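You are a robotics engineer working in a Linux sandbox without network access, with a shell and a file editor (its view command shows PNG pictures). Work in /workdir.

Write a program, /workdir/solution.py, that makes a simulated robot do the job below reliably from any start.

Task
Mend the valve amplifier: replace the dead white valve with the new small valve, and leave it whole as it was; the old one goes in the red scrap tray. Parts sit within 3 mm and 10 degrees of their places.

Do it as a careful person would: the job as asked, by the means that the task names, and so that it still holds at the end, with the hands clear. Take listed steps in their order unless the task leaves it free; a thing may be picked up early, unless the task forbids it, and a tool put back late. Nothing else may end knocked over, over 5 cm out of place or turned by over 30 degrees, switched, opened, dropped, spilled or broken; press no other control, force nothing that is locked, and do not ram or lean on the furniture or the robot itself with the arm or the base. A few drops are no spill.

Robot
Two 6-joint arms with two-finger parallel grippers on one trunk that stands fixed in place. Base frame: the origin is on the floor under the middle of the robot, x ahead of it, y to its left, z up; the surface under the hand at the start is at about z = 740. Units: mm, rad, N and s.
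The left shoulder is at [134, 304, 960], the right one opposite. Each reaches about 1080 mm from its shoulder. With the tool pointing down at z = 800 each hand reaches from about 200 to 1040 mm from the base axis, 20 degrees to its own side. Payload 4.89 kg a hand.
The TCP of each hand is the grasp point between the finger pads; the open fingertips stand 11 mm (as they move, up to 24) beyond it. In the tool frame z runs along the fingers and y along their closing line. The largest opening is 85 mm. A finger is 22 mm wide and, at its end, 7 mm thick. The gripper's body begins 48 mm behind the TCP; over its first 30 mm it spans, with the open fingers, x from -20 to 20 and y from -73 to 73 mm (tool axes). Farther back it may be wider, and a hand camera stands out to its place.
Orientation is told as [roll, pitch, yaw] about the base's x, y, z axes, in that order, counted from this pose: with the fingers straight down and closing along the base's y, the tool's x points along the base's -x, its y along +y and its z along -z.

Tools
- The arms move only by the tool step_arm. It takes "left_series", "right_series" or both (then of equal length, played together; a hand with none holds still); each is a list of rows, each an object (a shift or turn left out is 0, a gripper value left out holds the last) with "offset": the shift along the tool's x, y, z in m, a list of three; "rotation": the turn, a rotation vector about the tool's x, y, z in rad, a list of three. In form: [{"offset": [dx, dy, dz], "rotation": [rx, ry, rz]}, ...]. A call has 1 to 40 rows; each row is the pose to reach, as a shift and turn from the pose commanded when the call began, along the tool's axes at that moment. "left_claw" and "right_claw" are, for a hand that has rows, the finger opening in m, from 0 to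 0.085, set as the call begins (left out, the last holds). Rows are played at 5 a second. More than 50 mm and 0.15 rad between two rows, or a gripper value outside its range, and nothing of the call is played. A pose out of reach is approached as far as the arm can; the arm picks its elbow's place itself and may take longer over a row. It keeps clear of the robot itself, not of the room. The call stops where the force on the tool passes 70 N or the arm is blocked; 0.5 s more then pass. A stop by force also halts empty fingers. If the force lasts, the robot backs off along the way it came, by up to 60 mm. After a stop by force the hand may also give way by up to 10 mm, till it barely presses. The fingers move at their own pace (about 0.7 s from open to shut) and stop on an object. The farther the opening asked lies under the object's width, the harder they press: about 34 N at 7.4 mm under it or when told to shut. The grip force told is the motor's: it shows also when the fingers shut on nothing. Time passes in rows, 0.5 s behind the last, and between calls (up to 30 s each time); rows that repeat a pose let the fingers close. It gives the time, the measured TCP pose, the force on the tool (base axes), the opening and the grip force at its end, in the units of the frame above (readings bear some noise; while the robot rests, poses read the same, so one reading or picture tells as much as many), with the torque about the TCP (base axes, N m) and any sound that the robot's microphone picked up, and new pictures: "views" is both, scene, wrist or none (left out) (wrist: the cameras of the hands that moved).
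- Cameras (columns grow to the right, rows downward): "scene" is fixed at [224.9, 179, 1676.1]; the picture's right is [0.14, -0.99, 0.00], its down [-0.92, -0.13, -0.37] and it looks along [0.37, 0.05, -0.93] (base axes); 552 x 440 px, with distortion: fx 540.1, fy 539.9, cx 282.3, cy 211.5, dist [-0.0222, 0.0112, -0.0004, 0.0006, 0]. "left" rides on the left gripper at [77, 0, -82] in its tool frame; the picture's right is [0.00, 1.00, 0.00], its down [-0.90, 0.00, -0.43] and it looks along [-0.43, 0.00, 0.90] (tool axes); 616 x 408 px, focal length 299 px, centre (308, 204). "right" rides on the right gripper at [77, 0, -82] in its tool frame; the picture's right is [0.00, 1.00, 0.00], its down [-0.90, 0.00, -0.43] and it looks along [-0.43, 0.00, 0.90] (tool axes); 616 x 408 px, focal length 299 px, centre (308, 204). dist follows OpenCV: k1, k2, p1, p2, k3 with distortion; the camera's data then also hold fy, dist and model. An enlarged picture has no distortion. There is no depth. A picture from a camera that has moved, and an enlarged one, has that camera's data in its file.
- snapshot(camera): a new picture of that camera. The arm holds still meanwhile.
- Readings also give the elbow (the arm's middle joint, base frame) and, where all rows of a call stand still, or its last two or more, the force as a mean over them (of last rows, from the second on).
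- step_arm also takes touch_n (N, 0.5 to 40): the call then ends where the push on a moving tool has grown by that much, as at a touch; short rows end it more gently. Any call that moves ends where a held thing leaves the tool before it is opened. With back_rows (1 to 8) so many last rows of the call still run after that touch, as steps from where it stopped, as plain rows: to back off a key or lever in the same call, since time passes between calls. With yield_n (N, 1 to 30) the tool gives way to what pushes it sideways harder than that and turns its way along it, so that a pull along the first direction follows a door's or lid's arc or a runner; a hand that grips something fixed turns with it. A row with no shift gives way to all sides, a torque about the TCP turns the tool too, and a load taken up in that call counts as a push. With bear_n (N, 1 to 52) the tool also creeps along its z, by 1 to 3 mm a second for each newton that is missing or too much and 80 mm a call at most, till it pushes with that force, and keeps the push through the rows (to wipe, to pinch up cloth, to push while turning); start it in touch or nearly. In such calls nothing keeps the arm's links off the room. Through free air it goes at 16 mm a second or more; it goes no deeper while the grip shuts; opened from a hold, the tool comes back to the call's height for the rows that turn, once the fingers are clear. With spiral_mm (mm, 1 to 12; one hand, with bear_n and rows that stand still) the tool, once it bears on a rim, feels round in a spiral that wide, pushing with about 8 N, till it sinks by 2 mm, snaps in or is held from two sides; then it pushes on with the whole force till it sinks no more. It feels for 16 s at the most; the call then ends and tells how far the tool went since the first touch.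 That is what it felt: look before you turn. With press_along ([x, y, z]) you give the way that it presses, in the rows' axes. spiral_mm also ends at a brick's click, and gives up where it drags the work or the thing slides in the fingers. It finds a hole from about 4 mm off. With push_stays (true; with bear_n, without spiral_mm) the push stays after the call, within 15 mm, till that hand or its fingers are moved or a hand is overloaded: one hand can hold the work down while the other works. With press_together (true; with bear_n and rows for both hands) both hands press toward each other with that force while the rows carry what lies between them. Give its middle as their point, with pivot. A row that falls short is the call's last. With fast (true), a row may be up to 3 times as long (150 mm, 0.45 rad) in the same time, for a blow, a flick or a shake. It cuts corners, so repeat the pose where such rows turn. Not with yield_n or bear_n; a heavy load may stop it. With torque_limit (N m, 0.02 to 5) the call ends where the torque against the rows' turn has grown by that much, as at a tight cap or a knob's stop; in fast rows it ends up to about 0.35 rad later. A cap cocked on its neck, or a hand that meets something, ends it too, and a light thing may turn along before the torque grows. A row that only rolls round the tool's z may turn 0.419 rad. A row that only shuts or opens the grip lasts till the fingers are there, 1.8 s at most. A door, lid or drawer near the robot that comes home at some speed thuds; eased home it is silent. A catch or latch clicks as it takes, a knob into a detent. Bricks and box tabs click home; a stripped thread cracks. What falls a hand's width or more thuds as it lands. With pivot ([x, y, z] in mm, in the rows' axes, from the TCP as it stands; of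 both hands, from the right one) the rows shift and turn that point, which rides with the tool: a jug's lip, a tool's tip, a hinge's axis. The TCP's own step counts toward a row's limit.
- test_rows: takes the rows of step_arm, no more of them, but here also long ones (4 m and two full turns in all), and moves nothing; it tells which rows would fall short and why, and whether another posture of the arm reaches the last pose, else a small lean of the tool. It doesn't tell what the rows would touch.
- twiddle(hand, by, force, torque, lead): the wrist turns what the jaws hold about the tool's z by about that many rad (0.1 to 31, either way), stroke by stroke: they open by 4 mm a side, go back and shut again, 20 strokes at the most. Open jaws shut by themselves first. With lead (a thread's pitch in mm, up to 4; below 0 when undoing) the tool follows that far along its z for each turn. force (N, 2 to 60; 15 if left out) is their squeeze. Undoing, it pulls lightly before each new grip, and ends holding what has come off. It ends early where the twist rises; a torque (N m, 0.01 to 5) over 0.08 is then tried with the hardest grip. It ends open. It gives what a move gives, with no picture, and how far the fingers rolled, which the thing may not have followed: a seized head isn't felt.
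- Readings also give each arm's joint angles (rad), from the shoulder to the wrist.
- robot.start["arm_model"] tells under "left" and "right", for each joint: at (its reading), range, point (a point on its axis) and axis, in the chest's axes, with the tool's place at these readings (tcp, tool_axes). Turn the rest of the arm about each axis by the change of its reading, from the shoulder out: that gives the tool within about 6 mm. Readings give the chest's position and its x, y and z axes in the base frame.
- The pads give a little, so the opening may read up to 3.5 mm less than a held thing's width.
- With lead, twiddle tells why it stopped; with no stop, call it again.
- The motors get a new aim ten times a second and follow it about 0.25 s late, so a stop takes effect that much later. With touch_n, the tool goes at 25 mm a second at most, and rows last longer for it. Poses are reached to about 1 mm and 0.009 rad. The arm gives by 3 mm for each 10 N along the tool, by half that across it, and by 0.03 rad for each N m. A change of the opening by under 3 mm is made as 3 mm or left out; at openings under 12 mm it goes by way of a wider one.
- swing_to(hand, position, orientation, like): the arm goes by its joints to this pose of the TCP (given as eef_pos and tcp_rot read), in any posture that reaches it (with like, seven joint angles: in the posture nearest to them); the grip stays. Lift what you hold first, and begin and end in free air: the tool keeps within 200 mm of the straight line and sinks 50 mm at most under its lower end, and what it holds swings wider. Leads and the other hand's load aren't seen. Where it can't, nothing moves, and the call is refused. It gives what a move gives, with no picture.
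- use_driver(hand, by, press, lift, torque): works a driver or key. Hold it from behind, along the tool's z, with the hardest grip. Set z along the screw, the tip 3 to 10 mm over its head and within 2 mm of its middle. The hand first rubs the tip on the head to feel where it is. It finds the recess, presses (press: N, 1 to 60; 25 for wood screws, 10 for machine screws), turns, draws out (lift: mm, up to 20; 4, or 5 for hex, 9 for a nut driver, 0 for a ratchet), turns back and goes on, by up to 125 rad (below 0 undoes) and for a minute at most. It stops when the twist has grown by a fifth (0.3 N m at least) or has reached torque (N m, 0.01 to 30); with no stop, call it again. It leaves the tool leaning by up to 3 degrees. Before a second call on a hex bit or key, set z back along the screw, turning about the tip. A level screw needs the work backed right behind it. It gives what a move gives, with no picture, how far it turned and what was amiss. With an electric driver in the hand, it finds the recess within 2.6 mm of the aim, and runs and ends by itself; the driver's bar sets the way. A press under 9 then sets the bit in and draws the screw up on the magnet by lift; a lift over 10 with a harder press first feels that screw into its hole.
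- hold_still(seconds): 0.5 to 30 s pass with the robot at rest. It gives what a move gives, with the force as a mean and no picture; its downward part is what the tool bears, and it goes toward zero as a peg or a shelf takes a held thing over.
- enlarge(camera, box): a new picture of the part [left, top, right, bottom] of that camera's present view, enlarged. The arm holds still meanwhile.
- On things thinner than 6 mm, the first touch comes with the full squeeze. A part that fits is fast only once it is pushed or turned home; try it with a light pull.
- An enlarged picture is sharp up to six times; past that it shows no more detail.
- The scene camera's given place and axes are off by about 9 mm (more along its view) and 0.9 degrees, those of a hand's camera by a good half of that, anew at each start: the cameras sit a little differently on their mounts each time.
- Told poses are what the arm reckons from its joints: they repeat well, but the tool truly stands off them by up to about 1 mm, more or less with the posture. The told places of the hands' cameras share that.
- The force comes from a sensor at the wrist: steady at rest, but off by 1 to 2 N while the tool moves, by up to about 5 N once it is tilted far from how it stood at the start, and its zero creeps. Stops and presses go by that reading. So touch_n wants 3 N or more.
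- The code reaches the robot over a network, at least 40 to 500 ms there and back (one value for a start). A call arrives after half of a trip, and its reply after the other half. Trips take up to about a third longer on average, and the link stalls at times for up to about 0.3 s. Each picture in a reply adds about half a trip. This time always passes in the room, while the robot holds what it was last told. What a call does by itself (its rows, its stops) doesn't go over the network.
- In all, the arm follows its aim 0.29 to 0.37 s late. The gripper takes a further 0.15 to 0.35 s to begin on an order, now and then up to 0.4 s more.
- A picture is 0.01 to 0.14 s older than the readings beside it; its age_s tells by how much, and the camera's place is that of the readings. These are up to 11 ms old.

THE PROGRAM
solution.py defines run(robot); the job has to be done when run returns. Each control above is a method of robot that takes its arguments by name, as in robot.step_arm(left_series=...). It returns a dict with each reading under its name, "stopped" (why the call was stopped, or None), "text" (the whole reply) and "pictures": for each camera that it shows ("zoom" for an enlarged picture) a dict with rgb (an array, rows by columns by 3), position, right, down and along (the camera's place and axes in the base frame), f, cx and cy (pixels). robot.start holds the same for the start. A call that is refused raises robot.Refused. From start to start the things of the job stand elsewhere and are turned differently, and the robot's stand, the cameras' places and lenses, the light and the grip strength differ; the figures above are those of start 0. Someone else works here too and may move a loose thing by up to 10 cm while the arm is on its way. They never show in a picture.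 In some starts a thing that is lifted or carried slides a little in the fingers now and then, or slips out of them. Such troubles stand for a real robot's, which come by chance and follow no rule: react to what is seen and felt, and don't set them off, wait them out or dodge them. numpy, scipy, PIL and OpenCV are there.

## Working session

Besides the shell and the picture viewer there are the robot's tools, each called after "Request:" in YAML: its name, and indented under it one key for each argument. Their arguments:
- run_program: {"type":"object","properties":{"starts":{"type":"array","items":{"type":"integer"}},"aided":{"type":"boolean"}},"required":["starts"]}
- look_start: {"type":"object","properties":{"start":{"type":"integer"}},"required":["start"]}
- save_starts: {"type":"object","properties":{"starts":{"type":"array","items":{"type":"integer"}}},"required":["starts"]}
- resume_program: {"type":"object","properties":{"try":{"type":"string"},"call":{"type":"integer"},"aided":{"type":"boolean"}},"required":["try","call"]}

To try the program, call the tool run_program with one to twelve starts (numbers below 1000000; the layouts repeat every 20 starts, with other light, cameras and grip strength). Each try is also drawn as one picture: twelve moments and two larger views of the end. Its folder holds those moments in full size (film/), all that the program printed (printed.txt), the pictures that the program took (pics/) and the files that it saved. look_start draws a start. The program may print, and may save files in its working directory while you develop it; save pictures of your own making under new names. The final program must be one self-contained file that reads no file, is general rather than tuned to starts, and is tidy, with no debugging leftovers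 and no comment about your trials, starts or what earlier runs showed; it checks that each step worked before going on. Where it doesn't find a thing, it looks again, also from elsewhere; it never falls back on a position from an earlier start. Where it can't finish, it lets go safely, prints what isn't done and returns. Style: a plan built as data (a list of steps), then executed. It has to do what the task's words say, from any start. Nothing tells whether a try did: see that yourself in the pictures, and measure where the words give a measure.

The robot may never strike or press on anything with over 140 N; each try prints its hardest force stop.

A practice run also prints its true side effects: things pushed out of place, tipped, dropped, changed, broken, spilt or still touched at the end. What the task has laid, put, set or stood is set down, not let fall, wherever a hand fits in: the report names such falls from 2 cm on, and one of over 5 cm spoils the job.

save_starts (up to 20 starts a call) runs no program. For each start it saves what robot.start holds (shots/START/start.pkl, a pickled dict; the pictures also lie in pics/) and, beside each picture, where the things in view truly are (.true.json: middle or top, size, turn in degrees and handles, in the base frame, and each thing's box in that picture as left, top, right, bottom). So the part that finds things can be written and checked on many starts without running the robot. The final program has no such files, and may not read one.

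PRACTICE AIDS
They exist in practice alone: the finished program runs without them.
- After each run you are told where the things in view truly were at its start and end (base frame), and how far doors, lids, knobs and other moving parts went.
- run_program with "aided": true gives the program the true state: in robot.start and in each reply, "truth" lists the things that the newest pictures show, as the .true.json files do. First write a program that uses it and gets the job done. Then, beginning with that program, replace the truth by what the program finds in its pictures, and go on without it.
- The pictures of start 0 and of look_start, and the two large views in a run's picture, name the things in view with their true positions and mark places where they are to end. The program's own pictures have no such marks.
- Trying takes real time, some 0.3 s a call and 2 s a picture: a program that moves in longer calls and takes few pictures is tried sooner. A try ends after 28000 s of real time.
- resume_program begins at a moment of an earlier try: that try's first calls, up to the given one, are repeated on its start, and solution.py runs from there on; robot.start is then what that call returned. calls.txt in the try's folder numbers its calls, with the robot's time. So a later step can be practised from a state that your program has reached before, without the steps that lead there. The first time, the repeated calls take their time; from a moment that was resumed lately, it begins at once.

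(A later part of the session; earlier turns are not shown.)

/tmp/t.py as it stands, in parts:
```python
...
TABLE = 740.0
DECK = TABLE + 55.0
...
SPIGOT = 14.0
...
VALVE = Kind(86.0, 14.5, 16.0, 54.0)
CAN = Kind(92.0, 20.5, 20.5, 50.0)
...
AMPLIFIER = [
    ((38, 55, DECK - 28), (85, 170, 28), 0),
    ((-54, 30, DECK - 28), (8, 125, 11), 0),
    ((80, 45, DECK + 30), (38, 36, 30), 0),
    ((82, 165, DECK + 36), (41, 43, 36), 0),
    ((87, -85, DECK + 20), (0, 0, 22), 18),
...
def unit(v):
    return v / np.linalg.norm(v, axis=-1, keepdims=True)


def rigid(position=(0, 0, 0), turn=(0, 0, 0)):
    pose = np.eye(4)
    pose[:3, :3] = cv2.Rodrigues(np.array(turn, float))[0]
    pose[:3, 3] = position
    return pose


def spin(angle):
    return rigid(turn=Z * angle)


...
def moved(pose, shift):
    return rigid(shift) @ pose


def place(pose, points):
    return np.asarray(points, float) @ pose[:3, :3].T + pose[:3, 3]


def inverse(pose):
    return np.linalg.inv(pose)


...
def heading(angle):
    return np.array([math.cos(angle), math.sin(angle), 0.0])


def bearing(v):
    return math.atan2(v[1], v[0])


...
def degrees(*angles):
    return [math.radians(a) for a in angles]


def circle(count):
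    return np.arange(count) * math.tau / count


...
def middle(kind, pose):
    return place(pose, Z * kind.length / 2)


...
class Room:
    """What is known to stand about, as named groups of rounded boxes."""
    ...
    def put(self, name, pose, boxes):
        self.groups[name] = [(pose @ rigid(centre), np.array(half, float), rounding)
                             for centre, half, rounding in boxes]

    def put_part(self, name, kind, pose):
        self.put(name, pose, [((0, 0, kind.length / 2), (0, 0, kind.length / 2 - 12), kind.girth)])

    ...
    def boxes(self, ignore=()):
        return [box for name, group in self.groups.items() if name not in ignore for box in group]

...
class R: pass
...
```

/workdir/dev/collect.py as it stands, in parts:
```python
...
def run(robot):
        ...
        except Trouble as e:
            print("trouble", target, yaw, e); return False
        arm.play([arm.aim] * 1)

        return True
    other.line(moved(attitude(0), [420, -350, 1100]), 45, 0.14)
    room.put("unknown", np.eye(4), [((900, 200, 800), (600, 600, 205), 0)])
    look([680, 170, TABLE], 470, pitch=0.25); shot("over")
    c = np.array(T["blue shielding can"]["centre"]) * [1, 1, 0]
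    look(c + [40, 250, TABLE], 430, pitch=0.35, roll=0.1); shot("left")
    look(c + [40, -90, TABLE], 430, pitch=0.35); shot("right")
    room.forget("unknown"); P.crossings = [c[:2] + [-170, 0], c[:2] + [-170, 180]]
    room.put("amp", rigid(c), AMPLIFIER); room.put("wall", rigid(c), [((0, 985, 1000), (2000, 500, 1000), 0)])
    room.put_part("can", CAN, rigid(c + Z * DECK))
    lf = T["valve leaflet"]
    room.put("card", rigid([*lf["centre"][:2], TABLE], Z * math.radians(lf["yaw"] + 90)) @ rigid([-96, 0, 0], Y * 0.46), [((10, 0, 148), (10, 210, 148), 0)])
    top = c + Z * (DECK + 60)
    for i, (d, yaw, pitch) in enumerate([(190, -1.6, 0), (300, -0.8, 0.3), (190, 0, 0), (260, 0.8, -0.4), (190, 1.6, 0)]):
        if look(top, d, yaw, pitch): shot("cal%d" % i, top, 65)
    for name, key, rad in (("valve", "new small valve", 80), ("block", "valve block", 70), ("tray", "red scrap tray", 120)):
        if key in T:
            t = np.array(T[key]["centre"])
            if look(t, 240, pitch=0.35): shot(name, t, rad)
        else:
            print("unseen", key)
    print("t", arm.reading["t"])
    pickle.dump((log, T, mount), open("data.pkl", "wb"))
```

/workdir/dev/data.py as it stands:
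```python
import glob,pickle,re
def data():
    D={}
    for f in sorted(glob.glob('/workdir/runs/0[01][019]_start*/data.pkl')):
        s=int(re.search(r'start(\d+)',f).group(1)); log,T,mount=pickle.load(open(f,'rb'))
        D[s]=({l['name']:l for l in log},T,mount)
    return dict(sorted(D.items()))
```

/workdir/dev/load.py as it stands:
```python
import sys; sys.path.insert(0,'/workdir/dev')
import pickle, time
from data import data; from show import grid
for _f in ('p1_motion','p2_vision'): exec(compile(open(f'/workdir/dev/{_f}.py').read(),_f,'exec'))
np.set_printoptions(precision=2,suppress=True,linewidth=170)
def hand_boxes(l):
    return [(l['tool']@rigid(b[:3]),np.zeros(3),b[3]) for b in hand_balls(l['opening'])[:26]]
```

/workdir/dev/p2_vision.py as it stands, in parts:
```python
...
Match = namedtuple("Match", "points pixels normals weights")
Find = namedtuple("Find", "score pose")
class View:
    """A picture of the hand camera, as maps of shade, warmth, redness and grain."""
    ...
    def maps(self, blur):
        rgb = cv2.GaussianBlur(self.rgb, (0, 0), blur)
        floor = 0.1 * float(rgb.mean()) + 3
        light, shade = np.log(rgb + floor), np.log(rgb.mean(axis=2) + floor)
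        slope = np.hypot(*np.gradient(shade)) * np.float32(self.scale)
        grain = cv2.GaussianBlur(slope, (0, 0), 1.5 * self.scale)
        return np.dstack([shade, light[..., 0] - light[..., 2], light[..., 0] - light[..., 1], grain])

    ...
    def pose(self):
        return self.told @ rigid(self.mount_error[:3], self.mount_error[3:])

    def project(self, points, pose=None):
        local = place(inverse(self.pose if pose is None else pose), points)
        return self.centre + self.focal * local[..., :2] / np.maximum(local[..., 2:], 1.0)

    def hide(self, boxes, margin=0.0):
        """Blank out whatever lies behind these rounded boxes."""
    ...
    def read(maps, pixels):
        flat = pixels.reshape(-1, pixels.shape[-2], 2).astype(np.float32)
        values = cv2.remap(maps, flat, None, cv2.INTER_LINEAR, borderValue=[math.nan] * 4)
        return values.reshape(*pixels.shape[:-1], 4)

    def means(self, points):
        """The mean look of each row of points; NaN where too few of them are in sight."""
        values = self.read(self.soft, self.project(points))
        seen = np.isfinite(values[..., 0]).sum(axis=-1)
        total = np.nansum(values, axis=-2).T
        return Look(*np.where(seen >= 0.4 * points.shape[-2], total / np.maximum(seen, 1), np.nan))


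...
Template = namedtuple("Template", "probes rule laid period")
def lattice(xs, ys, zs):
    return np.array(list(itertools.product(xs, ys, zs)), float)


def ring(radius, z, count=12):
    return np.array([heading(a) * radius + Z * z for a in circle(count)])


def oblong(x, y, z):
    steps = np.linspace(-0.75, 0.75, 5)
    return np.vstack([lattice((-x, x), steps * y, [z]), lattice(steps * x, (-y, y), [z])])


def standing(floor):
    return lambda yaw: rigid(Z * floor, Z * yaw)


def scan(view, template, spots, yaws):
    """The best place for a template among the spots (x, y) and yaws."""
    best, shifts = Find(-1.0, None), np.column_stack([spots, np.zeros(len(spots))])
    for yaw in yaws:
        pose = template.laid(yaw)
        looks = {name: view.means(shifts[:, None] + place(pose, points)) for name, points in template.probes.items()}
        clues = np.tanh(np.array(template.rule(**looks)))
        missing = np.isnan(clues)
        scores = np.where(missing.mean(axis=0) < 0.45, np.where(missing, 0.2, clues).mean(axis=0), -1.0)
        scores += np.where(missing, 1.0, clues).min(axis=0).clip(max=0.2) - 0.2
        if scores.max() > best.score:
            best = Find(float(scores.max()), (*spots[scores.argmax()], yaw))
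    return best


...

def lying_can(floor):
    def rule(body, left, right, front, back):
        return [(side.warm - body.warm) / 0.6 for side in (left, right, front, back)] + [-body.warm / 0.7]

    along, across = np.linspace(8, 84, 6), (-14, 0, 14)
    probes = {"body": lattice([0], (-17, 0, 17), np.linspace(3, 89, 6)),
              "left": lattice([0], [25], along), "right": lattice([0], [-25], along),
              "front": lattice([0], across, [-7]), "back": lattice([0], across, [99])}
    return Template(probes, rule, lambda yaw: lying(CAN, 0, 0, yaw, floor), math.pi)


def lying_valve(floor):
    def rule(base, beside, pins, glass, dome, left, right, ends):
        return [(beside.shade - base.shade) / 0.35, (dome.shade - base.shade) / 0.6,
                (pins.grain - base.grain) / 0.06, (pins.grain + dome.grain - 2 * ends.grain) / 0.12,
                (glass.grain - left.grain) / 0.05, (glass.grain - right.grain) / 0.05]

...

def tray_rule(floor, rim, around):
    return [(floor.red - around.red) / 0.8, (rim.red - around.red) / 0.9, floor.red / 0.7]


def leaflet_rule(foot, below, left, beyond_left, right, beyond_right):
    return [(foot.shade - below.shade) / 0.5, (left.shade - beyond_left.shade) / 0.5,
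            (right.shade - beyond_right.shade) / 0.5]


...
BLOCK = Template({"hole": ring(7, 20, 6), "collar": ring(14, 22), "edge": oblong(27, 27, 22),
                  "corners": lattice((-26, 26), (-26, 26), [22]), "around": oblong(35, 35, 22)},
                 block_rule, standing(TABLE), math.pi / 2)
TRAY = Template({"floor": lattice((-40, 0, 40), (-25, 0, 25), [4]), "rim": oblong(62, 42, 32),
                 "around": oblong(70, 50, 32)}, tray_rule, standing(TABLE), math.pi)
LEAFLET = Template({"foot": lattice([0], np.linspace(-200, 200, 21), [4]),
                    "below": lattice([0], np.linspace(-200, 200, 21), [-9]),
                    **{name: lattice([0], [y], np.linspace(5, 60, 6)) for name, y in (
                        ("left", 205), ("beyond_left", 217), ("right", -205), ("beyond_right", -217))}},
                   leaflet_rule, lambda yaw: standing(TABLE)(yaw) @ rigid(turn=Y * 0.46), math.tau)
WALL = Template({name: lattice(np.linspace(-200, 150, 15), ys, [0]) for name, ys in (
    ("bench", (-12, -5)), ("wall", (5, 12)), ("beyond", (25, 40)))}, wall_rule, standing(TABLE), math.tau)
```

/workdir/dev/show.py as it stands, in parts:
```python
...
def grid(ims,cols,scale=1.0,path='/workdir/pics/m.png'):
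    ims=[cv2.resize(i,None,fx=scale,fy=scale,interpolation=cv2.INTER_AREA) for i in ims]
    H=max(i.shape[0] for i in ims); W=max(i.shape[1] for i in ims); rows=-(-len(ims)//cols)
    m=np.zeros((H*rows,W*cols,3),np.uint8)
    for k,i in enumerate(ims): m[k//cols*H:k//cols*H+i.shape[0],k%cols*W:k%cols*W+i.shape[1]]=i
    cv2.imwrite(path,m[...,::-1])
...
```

```bash
cd /workdir && python - <<'E'
import re
s=open('dev/p2_vision.py').read()
a=s.index('def scan('); b=s.index('def lying_can')
s=s[:a]+'''def scan(views, template, spots, yaws):
    """The best score of a template among the spots (x, y) and yaws, and where it was reached."""
    best, shifts = (-1.0, None, None), np.column_stack([spots, np.zeros(len(spots))])[:, None]
    for yaw in yaws:
        probes = {name: shifts + place(template.laid(yaw), points) for name, points in template.probes.items()}
        clues = np.tanh([template.rule(**{name: view.means(p) for name, p in probes.items()}) for view in views])
        seen = np.isfinite(clues).sum(axis=0)
        clues = np.where(seen > 0, np.nansum(clues, axis=0) / np.maximum(seen, 1), 0.2)
        scores = clues.mean(axis=0) + clues.min(axis=0).clip(max=0.2) - 0.2
        if scores.max() > best[0]:
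            best = (float(scores.max()), spots[scores.argmax()], yaw)
    return best


def search(views, template, centre, reach, step=5.0, yaw=0.0, swing=math.pi):
    """Scan the ground about centre coarsely, then ever more finely about the best place."""
    reach, turn, swing = np.broadcast_to(reach, 2), min(0.26, swing / 3), min(swing, template.period / 2)
    for _ in range(3):
        xs, ys = (np.arange(-r, r + step / 2, step) for r in reach)
        yaws = yaw + np.arange(-swing, swing + 1e-3, turn) if template.period else [yaw]
        score, centre, yaw = scan(views, template, lattice(xs, ys, [0])[:, :2] + centre[:2], yaws)
        reach, step, swing, turn = (step * 1.2,) * 2, step * 0.3, turn, turn / 3
    return Find(score, moved(template.laid(yaw), [*centre, 0]))


def standing_can(floor):
    def rule(rim, wall, mouth, around):
        return [(around.warm - rim.warm) / 0.6, (around.warm - wall.warm) / 0.5, -rim.warm / 0.7,
                (mouth.warm - rim.warm + 0.5) / 0.8]

    probes = {"rim": ring(17, CAN.length), "wall": np.vstack([ring(19, 15, 7), ring(19, 55, 7)]),
              "mouth": ring(4, CAN.length - 5, 4), "around": np.vstack([ring(27, CAN.length), ring(34, 0)])}
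    return Template(probes, rule, standing(floor), 0.0)


'''+s[b:]
s=s.replace('''def tray_rule(floor, rim, around):
    return [(floor.red - around.red) / 0.8, (rim.red - around.red) / 0.9, floor.red / 0.7]
''','''def tray_rule(floor, **sides):
    return [floor.red / 0.7] + [(sides["rim%d" % i].red - sides["beyond%d" % i].red) / 0.9 for i in range(4)]
''')
s=s.replace('''def leaflet_rule(foot, below, left, beyond_left, right, beyond_right):
    return [(foot.shade - below.shade) / 0.5, (left.shade - beyond_left.shade) / 0.5,
            (right.shade - beyond_right.shade) / 0.5]
''','''def leaflet_rule(foot, below, left, beyond_left, right, beyond_right):
    return [(foot.shade - below.shade) / 0.9, (left.shade - beyond_left.shade) / 0.9,
            (right.shade - beyond_right.shade) / 0.9]
''')
a=s.index('TRAY = Template'); b=s.index('WALL = Template')
s=s[:a]+'''TRAY = Template({"floor": lattice((-40, 0, 40), (-25, 0, 25), [4]),
                 **{"rim%d" % i: side for i, side in enumerate(np.split(oblong(62, 42, 32), 4))},
                 **{"beyond%d" % i: side for i, side in enumerate(np.split(oblong(69, 49, 32), 4))}},
                tray_rule, standing(TABLE), math.pi)
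LEAFLET = Template({"foot": lattice([0], np.linspace(-200, 200, 17), (4, 14)),
                    "below": lattice([0], np.linspace(-200, 200, 17), (-6, -20)),
                    **{name: lattice([0], ys, np.linspace(5, 80, 5)) for name, ys in (
                        ("left", (195, 205)), ("beyond_left", (216, 226)),
                        ("right", (-195, -205)), ("beyond_right", (-216, -226)))}},
                   leaflet_rule, lambda yaw: standing(TABLE)(yaw) @ rigid(turn=Y * 0.46), math.tau)
'''+s[b:]
s=s.replace("return np.vstack([lattice((-x, x), steps * y, [z]), lattice(steps * x, (-y, y), [z])])","return np.vstack([lattice([side], steps * y, [z]) for side in (-x, x)] +\n                     [lattice(steps * x, [side], [z]) for side in (-y, y)])")
s=s.replace("(glass.grain - left.grain) / 0.05, (glass.grain - right.grain) / 0.05]","(glass.grain - left.grain) / 0.05, (glass.grain - right.grain) / 0.05,\n                2 - 5 * (left.grain + right.grain + beside.grain + ends.grain) / (pins.grain + dome.grain + 1e-3) / 2]")
open('dev/p2_vision.py','w').write(s)
E
cat > /tmp/t1.py <<'E'
exec(open('/workdir/dev/load.py').read())
D=data(); ims=[]
for s,(L,T,mount) in D.items():
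    err=np.zeros(6); t0=time.time()
    V={k:View(L[k]['pic'],err,450).hide(hand_boxes(L[k]),3) for k in ('over','left','right')}; A=list(V.values())
    c=np.array(T['blue shielding can']['centre'])
    f=search(A[:1],standing_can(DECK),np.array([680,170]),(300,300),4)
    out=[s,'can %.2f'%f.score,(f.pose[:2,3]-c[:2]).round()]
    C=rigid([*f.pose[:2,3],0]); room=Room(); room.put('amp',C,AMPLIFIER); room.put_part('can',CAN,f.pose)
    for v in A: v.hide(room.boxes(('table','trunk')),4)
    c=C[:3,3]
    w=search([V['left']],WALL,c+[0,500,0],(0,220),4,0,0.1); out+=['wall %.2f'%w.score,round(w.pose[1,3]-c[1])]
    lt=T['valve leaflet']; ly=math.radians(lt['yaw']+90); lp=np.array(lt['centre'][:2])-96*heading(ly)[:2]
    l=search(A,LEAFLET,c+[220,60,0],(100,200),8,0,0.3)
    out+=['leaf %.2f'%l.score,(l.pose[:2,3]-lp).round(),round(math.degrees(bearing(l.pose[:3,0])-ly))]
    room.put('card',l.pose,[((10,0,148),(10,210,148),0)])
    for v in A: v.hide(room.groups['card'],4)
    for name,tp,k,cen,re in (('valve block',BLOCK,'left',[0,300,0],(250,170)),('red scrap tray',TRAY,'right',[0,-190,0],(250,150)),('new small valve',lying_valve(TABLE),'left',[0,250,0],(280,220))):
        f=search([V[k]],tp,c+cen,re)
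        p=middle(VALVE,f.pose) if 'new' in name else f.pose[:3,3]
        a=bearing(f.pose[:3,2]) if 'new' in name else bearing(f.pose[:3,0])
        d=(a-math.radians(T[name]['yaw']-90)+tp.period/2)%tp.period-tp.period/2
        out+=[name[-5:],'%.2f'%f.score,(p[:2]-T[name]['centre'][:2]).round(),round(math.degrees(d))]
    v=V['left']; v.hide([(f.pose@rigid(Z*43),np.array([0,0,30]),16)]); f2=search([v],tp,c+cen,re); out+=['2nd %.2f'%f2.score]
    print(*out,round(time.time()-t0,1))
    im=L['left']['pic']['rgb'].copy(); im[np.isnan(v.soft[...,0])]//=3; ims.append(im)
grid(ims,5,0.55)
E
python /tmp/t1.py
```

```text
0 can 0.83 [ 4. -5.] wall 0.69 477 leaf 0.64 [  7. -10.] 0 block 0.72 [ 3. -8.] 0  tray 0.69 [ 6. -5.] 0 valve 0.87 [ 3. -8.] 9 2nd 0.59 6.8
1 can 0.82 [3. 1.] wall 0.69 478 leaf 0.54 [2. 9.] -9 block 0.73 [ 5. -1.] 1  tray 0.69 [8. 4.] 0 valve 0.89 [8. 1.] 15 2nd 0.62 6.8
2 can 0.80 [3. 3.] wall 0.69 478 leaf 0.70 [10.  2.] -1 block 0.63 [9. 2.] 0  tray 0.72 [7. 9.] 0 valve 0.90 [8. 6.] 17 2nd 0.76 6.1
3 can 0.77 [-2. -3.] wall 0.69 479 leaf 0.64 [ 2. -5.] 1 block 0.78 [-2. -5.] 0  tray 0.75 [-0. -1.] 1 valve 0.89 [-1. -4.] 14 2nd 0.58 6.1
4 can 0.71 [-3.  2.] wall 0.69 472 leaf 0.67 [-3. -0.] 0 block 0.75 [-4. -4.] 0  tray 0.68 [3. 5.] 1 valve 0.91 [-2. -2.] 21 2nd 0.64 7.5
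5 can 0.74 [ 3. -1.] wall 0.67 481 leaf 0.64 [ 6. -5.] -1 block 0.74 [ 3. -3.] -1  tray 0.68 [4. 3.] -2 valve 0.87 [ 9. -4.] 14 2nd 0.58 7.1
6 can 0.76 [-1.  2.] wall 0.70 479 leaf 0.62 [2. 0.] 1 block 0.74 [-1.  0.] 1  tray 0.78 [-1.  3.] 1 valve 0.92 [-3.  2.] 12 2nd 0.73 6.3
7 can 0.79 [ 1. -1.] wall 0.69 481 leaf 0.57 [5. 3.] -1 block 0.68 [ 2. -1.] 0  tray 0.76 [1. 1.] 0 valve 0.92 [ 3. -1.] 16 2nd 0.72 6.5
8 can 0.82 [-1. -3.] wall 0.70 488 leaf 0.66 [ 5. -6.] -2 block 0.74 [-1. -1.] 0  tray 0.75 [-2.  2.] -1 valve 0.90 [1. 4.] 8 2nd 0.67 7.2
9 can 0.85 [-1. -3.] wall 0.69 478 leaf 0.68 [-0. -4.] 0 block 0.71 [-1. -4.] 1  tray 0.76 [-3.  1.] 1 valve 0.84 [-5. -2.] 12 2nd 0.72 7.3
10 can 0.77 [-7.  7.] wall 0.68 473 leaf 0.67 [2. 4.] 0 block 0.68 [-1.  4.] 1  tray 0.66 [ 0. 10.] -1 valve 0.79 [7. 3.] 11 2nd 0.54 6.8
11 can 0.83 [-1. -0.] wall 0.69 484 leaf 0.60 [4. 2.] 1 block 0.72 [-3. -0.] 1  tray 0.79 [-2.  2.] 0 valve 0.96 [-5. -1.] 16 2nd 0.68 6.9
12 can 0.86 [3. 6.] wall 0.71 482 leaf 0.65 [5. 3.] 1 block 0.79 [2. 5.] 1  tray 0.76 [0. 8.] 0 valve 0.92 [2. 4.] 6 2nd 0.74 6.2
13 can 0.84 [ 6. -1.] wall 0.70 480 leaf 0.48 [113. -11.] 2 block 0.77 [ 6. -1.] 2  tray 0.77 [5. 1.] -1 valve 0.93 [ 7. -2.] 12 2nd 0.72 6.8
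14 can 0.80 [1. 1.] wall 0.69 478 leaf 0.81 [6. 1.] -1 block 0.77 [ 3. -1.] 1  tray 0.75 [7. 5.] 1 valve 0.88 [ 2. -0.] 15 2nd 0.67 6.6
15 can 0.75 [-2.  3.] wall 0.70 472 leaf 0.67 [-2. -1.] -1 block 0.70 [ 2. -0.] 0  tray 0.72 [-0.  4.] 0 valve 0.92 [5. 0.] 12 2nd 0.79 6.6
16 can 0.76 [-5.  4.] wall 0.65 483 leaf 0.62 [-3.  3.] 0 block 0.73 [-6.  5.] 0  tray 0.74 [-6.  5.] -1 valve 0.77 [-6.  8.] 13 2nd 0.58 6.8
17 can 0.82 [-0. -6.] wall 0.68 480 leaf 0.69 [ 5. -9.] 2 block 0.78 [-1. -6.] 0  tray 0.80 [-0. -4.] 1 valve 0.94 [-5. -9.] 13 2nd 0.73 7.0
18 can 0.63 [3. 2.] wall 0.70 476 leaf 0.62 [1. 1.] 0 block 0.74 [-2.  1.] 0  tray 0.72 [-2.  6.] 1 valve 0.91 [1. 1.] 5 2nd 0.61 6.6
19 can 0.82 [ 8. -4.] wall 0.70 479 leaf 0.51 [-14.   4.] -8 block 0.77 [ 9. -5.] 0  tray 0.77 [ 8. -2.] -2 valve 0.87 [ 7. -2.] 6 2nd 0.62 6.0
```

View /workdir/pics/m.png

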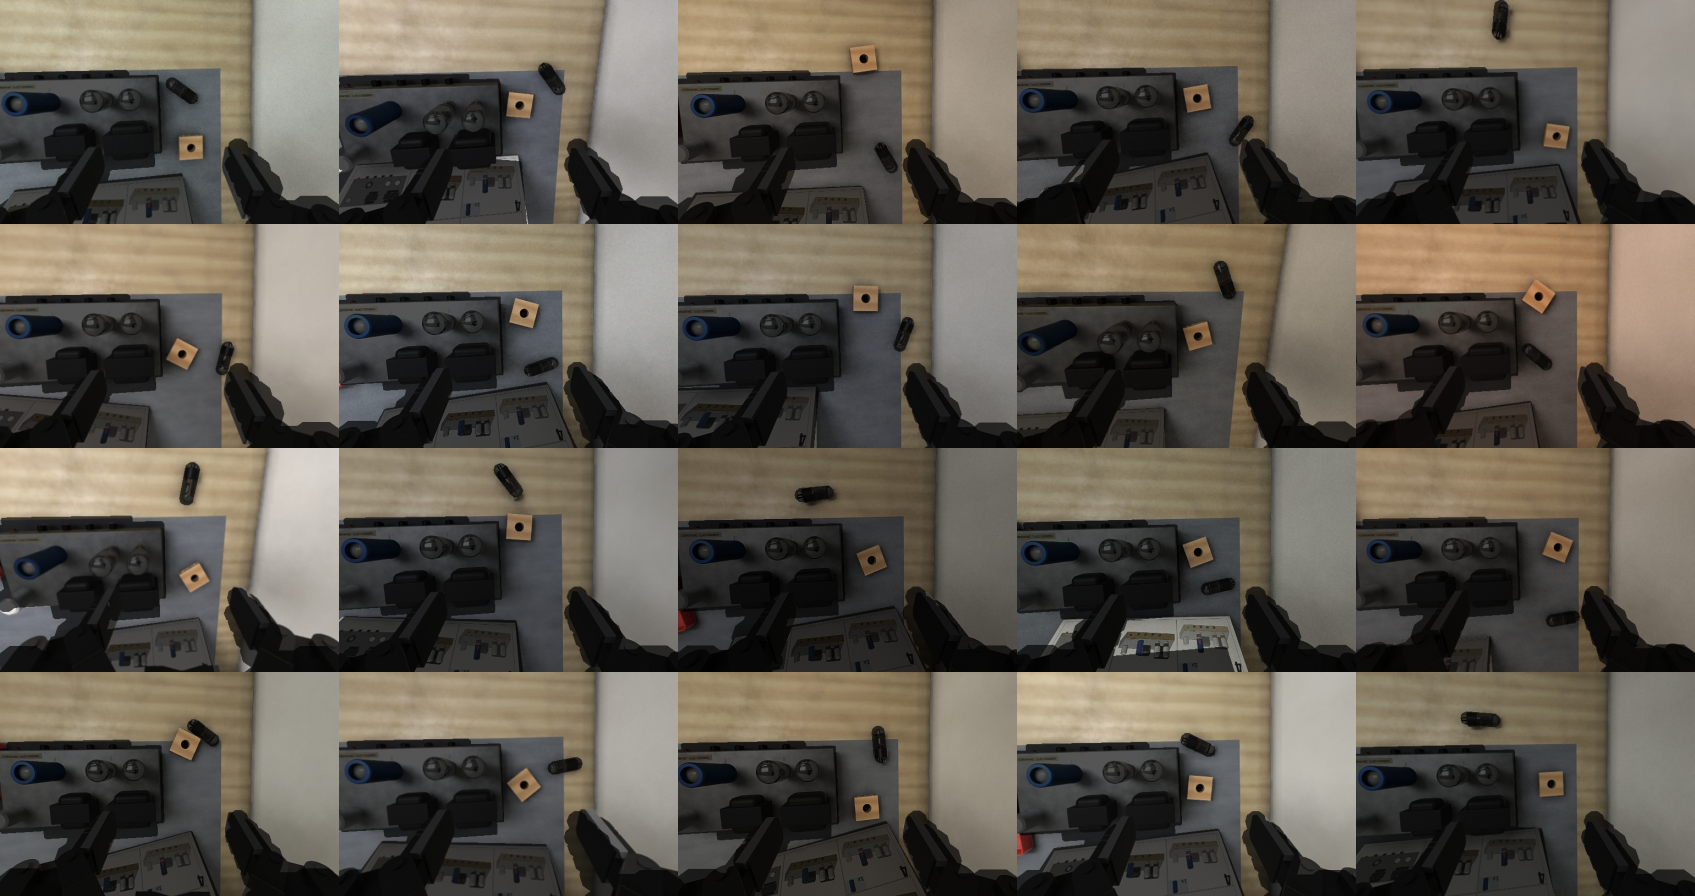

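```bash
cd /workdir && sed -i 's|seen >= 0.4 \* points.shape\[-2\]|seen >= min(5, 0.4 * points.shape[-2])|' dev/p2_vision.py && cat >> dev/p2_vision.py <<'E'


# A drum is a round piece of a part that stands out from its surroundings in one of the maps.
Drum = namedtuple("Drum", "radius low high channel step")
CAN_BODY = Drum(20.5, 0.0, 91.5, 1, 0.35)
VALVE_BASE = Drum(16.0, SPIGOT, 36.0, 0, 0.3)


def outline(drum, eye):
    """Points of a drum's outline as seen from eye, and the outline's direction at each."""
    facing, half = bearing(eye), math.acos(min(1.0, drum.radius / math.hypot(*eye[:2])))
    heights = np.arange(drum.low + 2, drum.high - 1, 3.0)
    marks = [(facing + s * half, z, Z) for s in (-1, 1) for z in heights if half > 0]
    for z, face_seen in ((drum.low, eye[2] < drum.low), (drum.high, eye[2] > drum.high)):
        marks += [(facing + a, z, heading(facing + a + math.pi / 2)) for a in circle(48) - math.pi
                  if (abs(a) > half) == face_seen]
    return (np.array([heading(a) * drum.radius + Z * z for a, z, _ in marks]), np.array([m[2] for m in marks]))


def match(view, drum, pose, reach):
    """Look for the drum's edges within reach of where they would be at this pose."""
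    points, directions = outline(drum, place(inverse(pose), view.pose[:3, 3]))
    pixels = view.project(place(pose, points))
    normals = unit(view.project(place(pose, points + 0.1 * directions)) - pixels)[:, ::-1] * [1, -1]
    inside = view.project(place(pose, Z * (drum.low + drum.high) / 2))
    normals *= np.sign(np.sum(normals * (pixels - inside), axis=1, keepdims=True))
    gap = max(2, round(0.6 * view.scale))
    offsets = np.arange(-round(reach * view.scale) - gap - 1, round(reach * view.scale) + gap + 2)
    values = view.read(view.sharp, pixels[:, None] + offsets[:, None] * normals[:, None])[..., drum.channel]
    rises, offsets = np.nan_to_num(values[:, 2 * gap:] - values[:, :-2 * gap]), offsets[gap:-gap]
    near = np.exp(-0.5 * (offsets / (reach * view.scale)) ** 2)
    peaks = (rises * near).argmax(axis=1)
    crest = np.abs(np.arange(len(offsets)) - peaks[:, None]) <= gap
    mass = np.maximum(rises, 0) ** 3 * crest + 1e-12
    shifts = (mass * offsets).sum(axis=1) / mass.sum(axis=1)
    weights = np.clip(rises[np.arange(len(points)), peaks] / drum.step, 0, 1)
    keep = np.isfinite(values).all(axis=1)
    return Match(points[keep], (pixels + shifts[:, None] * normals)[keep], normals[keep], weights[keep])


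def misfit(view, found, pose, camera=None):
    """How far, in mm, the edges that were found lie from the outline at this pose."""
    return np.sum((view.project(place(pose, found.points), camera) - found.pixels) * found.normals, axis=1) / view.scale


def agreement(view, found, pose):
    return float(np.sum(found.weights * (np.abs(misfit(view, found, pose)) < 0.7)) / max(len(found.weights), 30))


def align(views, drum, model, spread, reaches=(5.0, 2.5, 1.2)):
    """Fit the pose model(values) to the drum's edges; spread is how far each value may be from 0."""
    spread = np.array(spread, float)
    values = np.zeros(len(spread))
    for reach in reaches:
        found = [match(view, drum, model(values), reach) for view in views]

        def residuals(scaled):
            pose = model(scaled * spread)
            return np.concatenate([misfit(v, f, pose) * f.weights for v, f in zip(views, found)] + [0.3 * scaled])

        values = spread * least_squares(residuals, values / spread, loss="cauchy", f_scale=0.25 * reach).x
    pose = model(values)
    return Find(float(np.mean([agreement(v, f, pose) for v, f in zip(views, found)])), pose)


def sliding(pose):
    return lambda values: moved(pose, [*values, 0][:3])


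def calibrate(views, can):
    """Find how the camera sits on its mount, and the can's place, from several views of the can."""
    error = views[0].mount_error
    poses = [align([v], CAN_BODY, sliding(search([v], standing_can(DECK), can[:3, 3], 24, 3).pose), (4, 4, 4)).pose
             for v in views]
    values = np.r_[error, 0, 0, 0]
    spread = np.array([5, 5, 5, 0.012, 0.012, 0.012, 10, 10, 0.5])
    for reach in (1.5, 1.5, 1.0):
        found = [match(v, CAN_BODY, pose, reach) for v, pose in zip(views, poses)]

        def residuals(scaled):
            guess = scaled * spread
            pose, mount = moved(can, guess[6:]), rigid(guess[:3], guess[3:6])
            return np.concatenate([misfit(v, f, pose, v.told @ mount) * f.weights
                                   for v, f in zip(views, found)] + [0.3 * scaled])

        values = spread * least_squares(residuals, values / spread, loss="soft_l1", f_scale=0.2).x
        error[:] = values[:6]
        poses = [moved(can, values[6:])] * len(views)
    return Find(float(np.median([agreement(v, f, poses[0]) for v, f in zip(views, found)])), poses[0])


def stripe(view, pose):
    """How plainly the valve's stripe shows, and the valve's pose with its x axis through the stripe."""
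    facing = bearing(place(inverse(pose), view.pose[:3, 3]))
    angles = facing + np.radians(np.arange(-78, 78.1, 0.5))
    points = np.array([[heading(a) * VALVE_BASE.radius + Z * z for z in (19, 22, 25, 28, 31)] for a in angles])
    shade = np.median(view.read(view.sharp, view.project(place(pose, points)))[..., 0], axis=1)
    count, step = len(shade) - 40, np.nan_to_num
    at = {k: shade[20 + k:20 + k + count] for k in (-20, -18, -7, 7, 18, 20)}
    plain = step(np.minimum(at[-7] - np.maximum(at[-18], at[-20]), at[7] - np.maximum(at[18], at[20])))
    best = plain.argmax()
    mass = np.maximum(plain - 0.5 * plain[best], 0) * (np.abs(np.arange(count) - best) < 14) + 1e-12
    return Find(float(plain[best]), pose @ spin(float(mass @ angles[20:-20] / mass.sum())))
E
cat > /tmp/t2.py <<'E'
exec(open('/workdir/dev/load.py').read())
def draw(im,view,drum,pose,reach=1.0):
    f=match(view,drum,pose,reach)
    for p,q,w in zip(view.project(place(pose,f.points)),f.pixels,f.weights):
        cv2.circle(im,tuple(np.round(p).astype(int)),1,(255,255,0),-1); cv2.circle(im,tuple(np.round(q).astype(int)),1,(255,0,0) if w>.5 else (90,0,0),-1)
D=data(); ims=[]; E={}
for s,(L,T,mount) in D.items():
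    err=np.zeros(6); t0=time.time()
    c=np.array(T['blue shielding can']['centre'])
    ks=[k for k in L if k.startswith('cal')]
    V=[View(L[k]['pic'],err,np.linalg.norm(L[k]['pic']['position']-c-Z*15)).hide(hand_boxes(L[k]),3) for k in ks]
    f=calibrate(V,rigid([c[0]+5,c[1]-6,DECK])); E[s]=err
    each=[align([v],CAN_BODY,sliding(f.pose),(4,4,4),(1.5,1)) for v in V]
    print(s,len(V),'%.2f'%f.score,f.pose[:3,3]-[c[0],c[1],DECK],err[:3],np.degrees(err[3:]),np.array([np.linalg.norm((e.pose-f.pose)[:3,3]) for e in each]),round(time.time()-t0,1))
    if s in (0,9):
        for k,v in zip(ks,V):
            im=L[k]['pic']['rgb'].copy(); draw(im,v,CAN_BODY,f.pose); ims.append(im[:,150:470])
grid(ims,5); pickle.dump(E,open('/workdir/dev/errs.pkl','wb'))
E
python /tmp/t2.py
```

```text
0 5 0.83 [ 0.74  0.45 -0.96] [ 3.   -3.87 -8.99] [-0.17  0.71  0.04] [0.27 8.31 1.03 2.54 1.24] 0.7
1 5 0.83 [ 0.17 -0.18  0.94] [ -1.88  -4.29 -12.35] [-0.13  0.32  0.21] [0.56 4.79 0.51 0.33 0.86] 0.5
2 5 0.81 [-0.28  0.09 -1.42] [ -3.04  -5.22 -14.66] [-0.03 -0.14 -0.1 ] [0.48 7.02 0.93 0.32 0.88] 0.5
3 5 0.82 [-0.71  0.82 -1.93] [ 5.2   3.11 -6.53] [ 0.19  0.05 -0.14] [0.73 8.33 1.54 1.34 0.72] 0.5
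4 5 0.84 [-0.21 -0.36 -0.97] [ -2.    -2.67 -19.45] [-0.71  0.3   0.06] [0.68 8.03 1.17 0.27 0.79] 0.4
5 5 0.82 [ 0.42 -0.07 -1.13] [ 3.41 -3.95 -9.84] [-0.27 -0.26 -0.51] [0.33 8.16 0.87 4.48 1.03] 0.5
6 5 0.84 [ 0.01 -0.01 -0.48] [-2.43 -1.15 -7.87] [-0.52  0.25  0.47] [1.   6.96 0.92 0.52 0.6 ] 0.4
7 5 0.83 [-0.23  0.23 -0.66] [ 0.66 -3.51 -7.26] [-0.3   0.12 -0.15] [0.57 7.43 0.61 1.5  0.7 ] 0.5
8 5 0.83 [ 0.03 -0.54 -0.22] [-0.61 -2.89 -4.43] [-0.63  0.13 -1.23] [0.2  5.25 0.81 1.67 0.82] 0.5
9 5 0.80 [-0.37  0.32 -0.27] [  2.71  -2.61 -14.85] [-0.74  0.15 -0.33] [0.11 8.44 1.26 1.54 1.05] 0.6
10 5 0.82 [-0.18  0.54 -0.08] [ -5.58   0.88 -20.67] [0.02 0.26 0.16] [0.77 5.35 1.08 0.68 0.91] 0.4
11 5 0.84 [-0.09  0.01 -1.22] [ 0.96 -0.47 -3.62] [-0.39 -0.2   0.12] [0.72 6.71 0.89 0.23 0.87] 0.4
12 5 0.85 [ 0.3   0.1  -0.25] [-5.01 -2.29 -9.78] [-0.34 -0.1   0.2 ] [0.46 6.17 0.85 1.3  0.73] 0.5
13 5 0.85 [0.59 0.2  0.71] [ 0.11 -1.77 -8.1 ] [0.27 0.26 0.18] [0.41 6.91 0.9  2.19 0.99] 0.6
14 5 0.83 [ 0.92 -0.52 -1.44] [  0.39  -2.1  -15.09] [-0.12 -0.27  0.01] [0.19 7.46 1.05 0.36 0.85] 0.6
15 5 0.83 [ 0.47 -0.5  -0.74] [ -1.99  -1.01 -18.79] [-0.58  0.23 -0.3 ] [0.41 7.05 0.99 0.75 1.35] 0.6
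16 5 0.75 [-0.5   0.53 -1.66] [-5.15  3.69 -4.2 ] [-0.26  0.1   0.21] [0.41 8.73 1.48 0.21 1.55] 0.6
17 5 0.83 [ 0.3   0.12 -1.62] [ 1.5  -2.   -5.26] [-0.38  0.73 -0.06] [0.39 6.33 0.82 0.49 1.18] 0.6
18 5 0.83 [-1.2  -0.74 -1.15] [ -5.96  -2.54 -12.66] [-0.44  0.53  0.48] [0.91 7.38 0.91 0.68 0.59] 0.6
19 5 0.83 [-0.29  0.12 -0.03] [-1.26 -3.36 -9.59] [ 0.62  0.73 -0.05] [0.22 7.46 1.17 0.18 1.19] 0.6
```

View /workdir/pics/m.png

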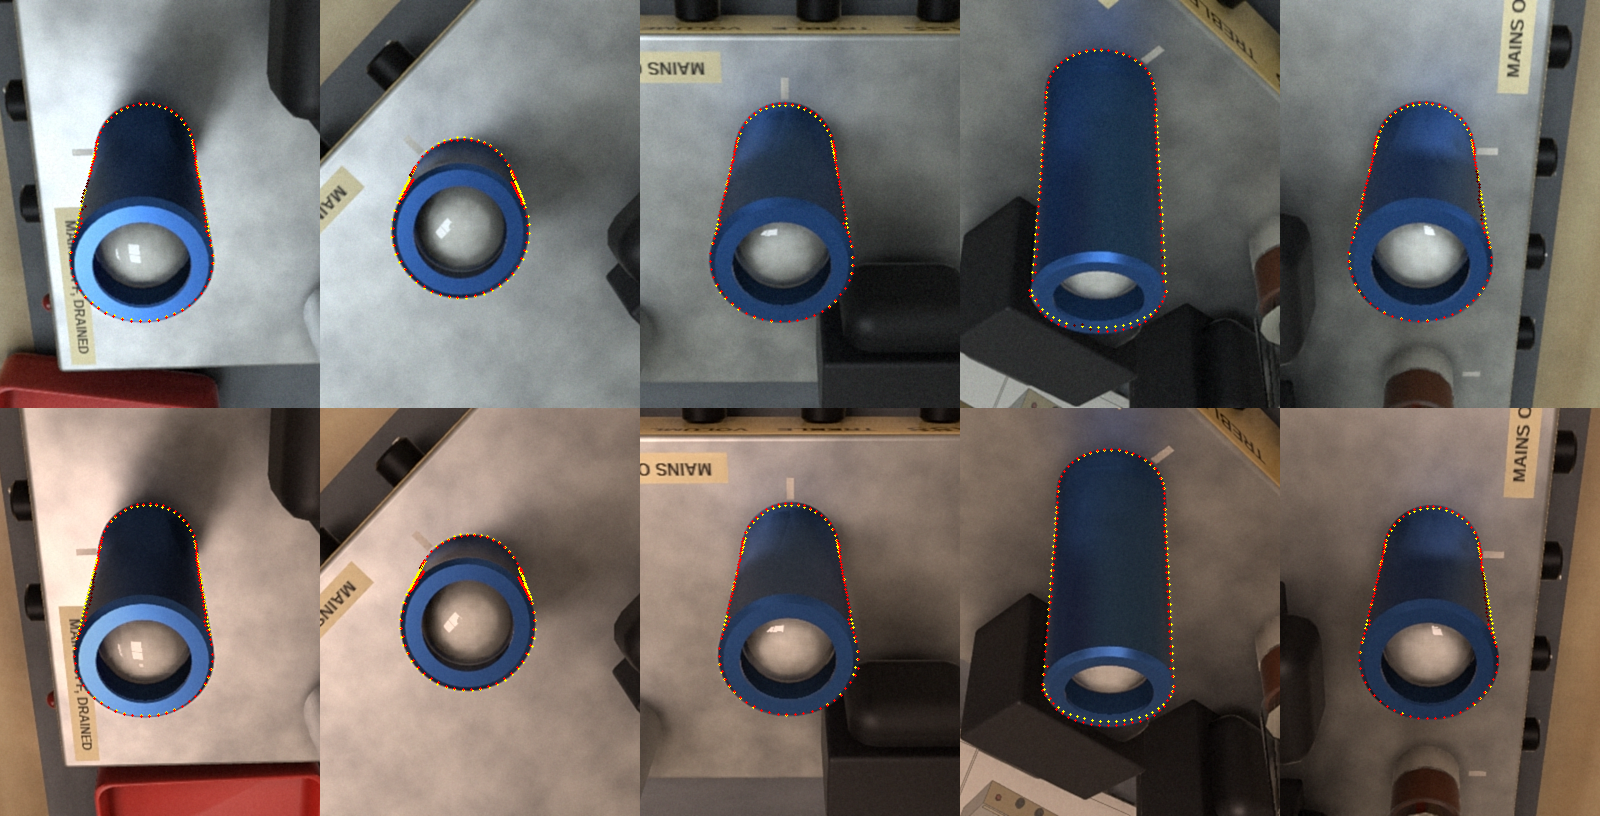

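```bash
cd /workdir && python - <<'E'
s=open('dev/p2_vision.py').read()
a=s.index('    gap = max(2, round(0.6'); b=s.index('def misfit')
s=s[:a]+'''    gap = max(2, round(0.7 * view.scale))
    span = round(reach * view.scale) + gap + 1
    offsets = np.arange(-span, span + 1)
    tracks = pixels[:, None] + offsets[:, None] * normals[:, None]
    values, colours = view.read(view.sharp, tracks)[..., drum.channel], view.read(view.rgb, tracks)
    rises = np.nan_to_num(values[:, 2 * gap:] - values[:, :-2 * gap])
    peaks = (rises * np.exp(-0.5 * (offsets[gap:-gap] / span) ** 2)).argmax(axis=1)
    crest = np.abs(offsets - offsets[peaks + gap, None]) <= gap + 1
    mass = np.linalg.norm(np.gradient(np.nan_to_num(colours), axis=1), axis=2) ** 3 * crest + 1e-12
    shifts = (mass * offsets).sum(axis=1) / mass.sum(axis=1)
    weights = np.clip(rises[np.arange(len(points)), peaks] / drum.step, 0, 1)
    keep = np.isfinite(values).all(axis=1)
    return Match(points[keep], (pixels + shifts[:, None] * normals)[keep], normals[keep], weights[keep])


'''+s[b:]
s=s.replace("return values.reshape(*pixels.shape[:-1], 4)","return values.reshape(*pixels.shape[:-1], maps.shape[2])")
open('dev/p2_vision.py','w').write(s)
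E
cat > /tmp/t3.py <<'E'
exec(open('/workdir/dev/load.py').read())
D=data(); R=[]
for s,(L,T,mount) in D.items():
    err=np.zeros(6)
    c=np.array(T['blue shielding can']['centre'])
    ks=[k for k in L if k.startswith('cal')]
    V=[View(L[k]['pic'],err,np.linalg.norm(L[k]['pic']['position']-c-Z*15)).hide(hand_boxes(L[k]),3) for k in ks]
    CAN_BODY=Drum(20.0,0,91.5,1,.35)
    f=calibrate(V,rigid([c[0]+5,c[1]-6,DECK])); e0=err.copy()
    found=[match(v,CAN_BODY,f.pose,1.2) for v in V]
    def res(p):
        out=[]
        for v,m in zip(V,found):
            P=m.points.copy(); top=P[:,2]>91; low=P[:,2]<0.1
            P[:,:2]*=((20+p[8]+p[11]*top+p[12]*low)/20)[:,None]; P[top,2]+=p[9]; P[low,2]+=p[10]
            out.append(misfit(v,m._replace(points=P),rigid([c[0]+p[6],c[1]+p[7],DECK]),v.told@rigid(p[:3],p[3:6]/100))*m.weights)
        return np.concatenate(out+[p*0.02])
    r=least_squares(res,np.r_[err[:3],err[3:]*100,np.zeros(7)],loss='soft_l1',f_scale=.1); R.append(r.x)
    print(s,'%.2f'%f.score,e0[:3],r.x,'%.3f'%np.median(np.abs(r.fun)))
print(np.mean(R,0),np.std(R,0))
E
python /tmp/t3.py
```

```text
0 0.86 [ 2.48 -1.72 -3.12] [ 2.57 -1.02 -2.29  0.64  1.39 -0.13  0.77  0.39 -0.21  0.64  0.35 -0.18  0.53] 0.092
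1 0.91 [-1.71 -2.23 -6.53] [-1.64 -1.97 -5.23  0.54  0.47  0.53  0.22 -0.2  -0.2   1.71  1.93 -0.11  0.47] 0.072
2 0.88 [-2.79 -2.95 -8.36] [-2.86 -2.43 -7.75  0.89 -0.29 -0.27 -0.3   0.03 -0.15 -0.31 -0.27 -0.14  0.56] 0.101
3 0.85 [ 5.09  4.58 -0.47] [ 5.02  4.98  0.92  1.09  0.05 -0.12 -0.65  0.8  -0.22 -1.27 -0.67 -0.13  0.71] 0.113
4 0.86 [ -1.79  -0.7  -12.91] [ -1.72  -0.06 -11.85  -0.34   0.42   0.26  -0.21  -0.38  -0.21   0.03   0.19  -0.12   0.64] 0.091
5 0.87 [ 3.25 -1.83 -3.77] [ 3.3  -1.27 -2.49  0.43 -0.48 -0.65  0.42 -0.12 -0.24 -0.03  0.08 -0.15  0.53] 0.082
6 0.89 [-2.32  0.61 -2.22] [-2.14  1.2  -2.17 -0.09  0.33  1.05  0.06 -0.01 -0.11  0.75  0.62 -0.12  0.64] 0.092
7 0.88 [ 0.82 -1.66 -1.43] [ 0.76 -1.12 -1.4   0.32  0.13  0.03 -0.29  0.14 -0.12  0.52  0.34 -0.16  0.61] 0.146
8 0.87 [-0.43 -1.34  2.09] [-0.39 -1.09  3.74 -0.31  0.13 -1.74  0.02 -0.51 -0.22 -0.5  -0.22 -0.15  0.52] 0.059
9 0.86 [ 2.42 -0.56 -8.47] [ 2.36  0.12 -7.34 -0.41  0.36 -0.63 -0.37  0.26 -0.23  1.02  1.16 -0.11  0.59] 0.065
10 0.86 [ -4.96   2.51 -13.65] [ -4.83   3.   -12.     0.8    0.23   0.53  -0.2    0.51  -0.26   0.8    0.65  -0.2    0.46] 0.069
11 0.88 [1.   1.2  2.01] [ 1.05  1.67  2.72  0.14 -0.43  0.47 -0.1  -0.01 -0.17 -0.39 -0.11 -0.08  0.67] 0.078
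12 0.90 [-4.8  -0.3  -3.75] [-4.64  0.27 -3.96  0.3  -0.28  0.35  0.35  0.11 -0.08  0.89  0.64 -0.13  0.53] 0.094
13 0.88 [-0.2   0.33 -2.48] [-0.13  0.97 -2.33  1.36  0.57  0.11  0.63  0.17 -0.13  2.3   1.99 -0.15  0.54] 0.088
14 0.88 [ 0.18 -0.06 -8.78] [ 0.31  0.56 -8.91  0.68 -0.45 -0.03  0.96 -0.5  -0.12  0.03 -0.52 -0.14  0.53] 0.091
15 0.88 [ -2.     1.01 -12.5 ] [ -1.82   1.54 -11.92  -0.16   0.34  -0.43   0.54  -0.52  -0.17   0.54   0.54  -0.15   0.6 ] 0.088
16 0.86 [-4.97  5.21  1.46] [-4.68  5.94  2.91  0.31  0.02  0.57 -0.42  0.42 -0.31 -0.    0.19 -0.14  0.77] 0.124
17 0.86 [ 1.34 -0.22  0.53] [ 1.29  0.25  1.2   0.17  1.34 -0.22  0.24  0.04 -0.16 -0.7  -0.42 -0.1   0.6 ] 0.091
18 0.87 [-5.55 -0.67 -6.48] [-5.41 -0.34 -5.16  0.05  0.77  0.92 -1.18 -0.72 -0.21 -0.48 -0.01 -0.12  0.57] 0.078
19 0.86 [-1.3  -1.26 -3.56] [-1.2  -0.4  -3.46  2.1   1.26 -0.15 -0.25  0.1  -0.15  1.4   1.1  -0.12  0.68] 0.065
[-0.74  0.54 -3.84  0.43  0.29  0.02  0.01  0.   -0.18  0.35  0.38 -0.14  0.59] [2.83 2.08 4.81 0.61 0.55 0.61 0.5  0.38 0.06 0.85 0.72 0.03 0.08]
```

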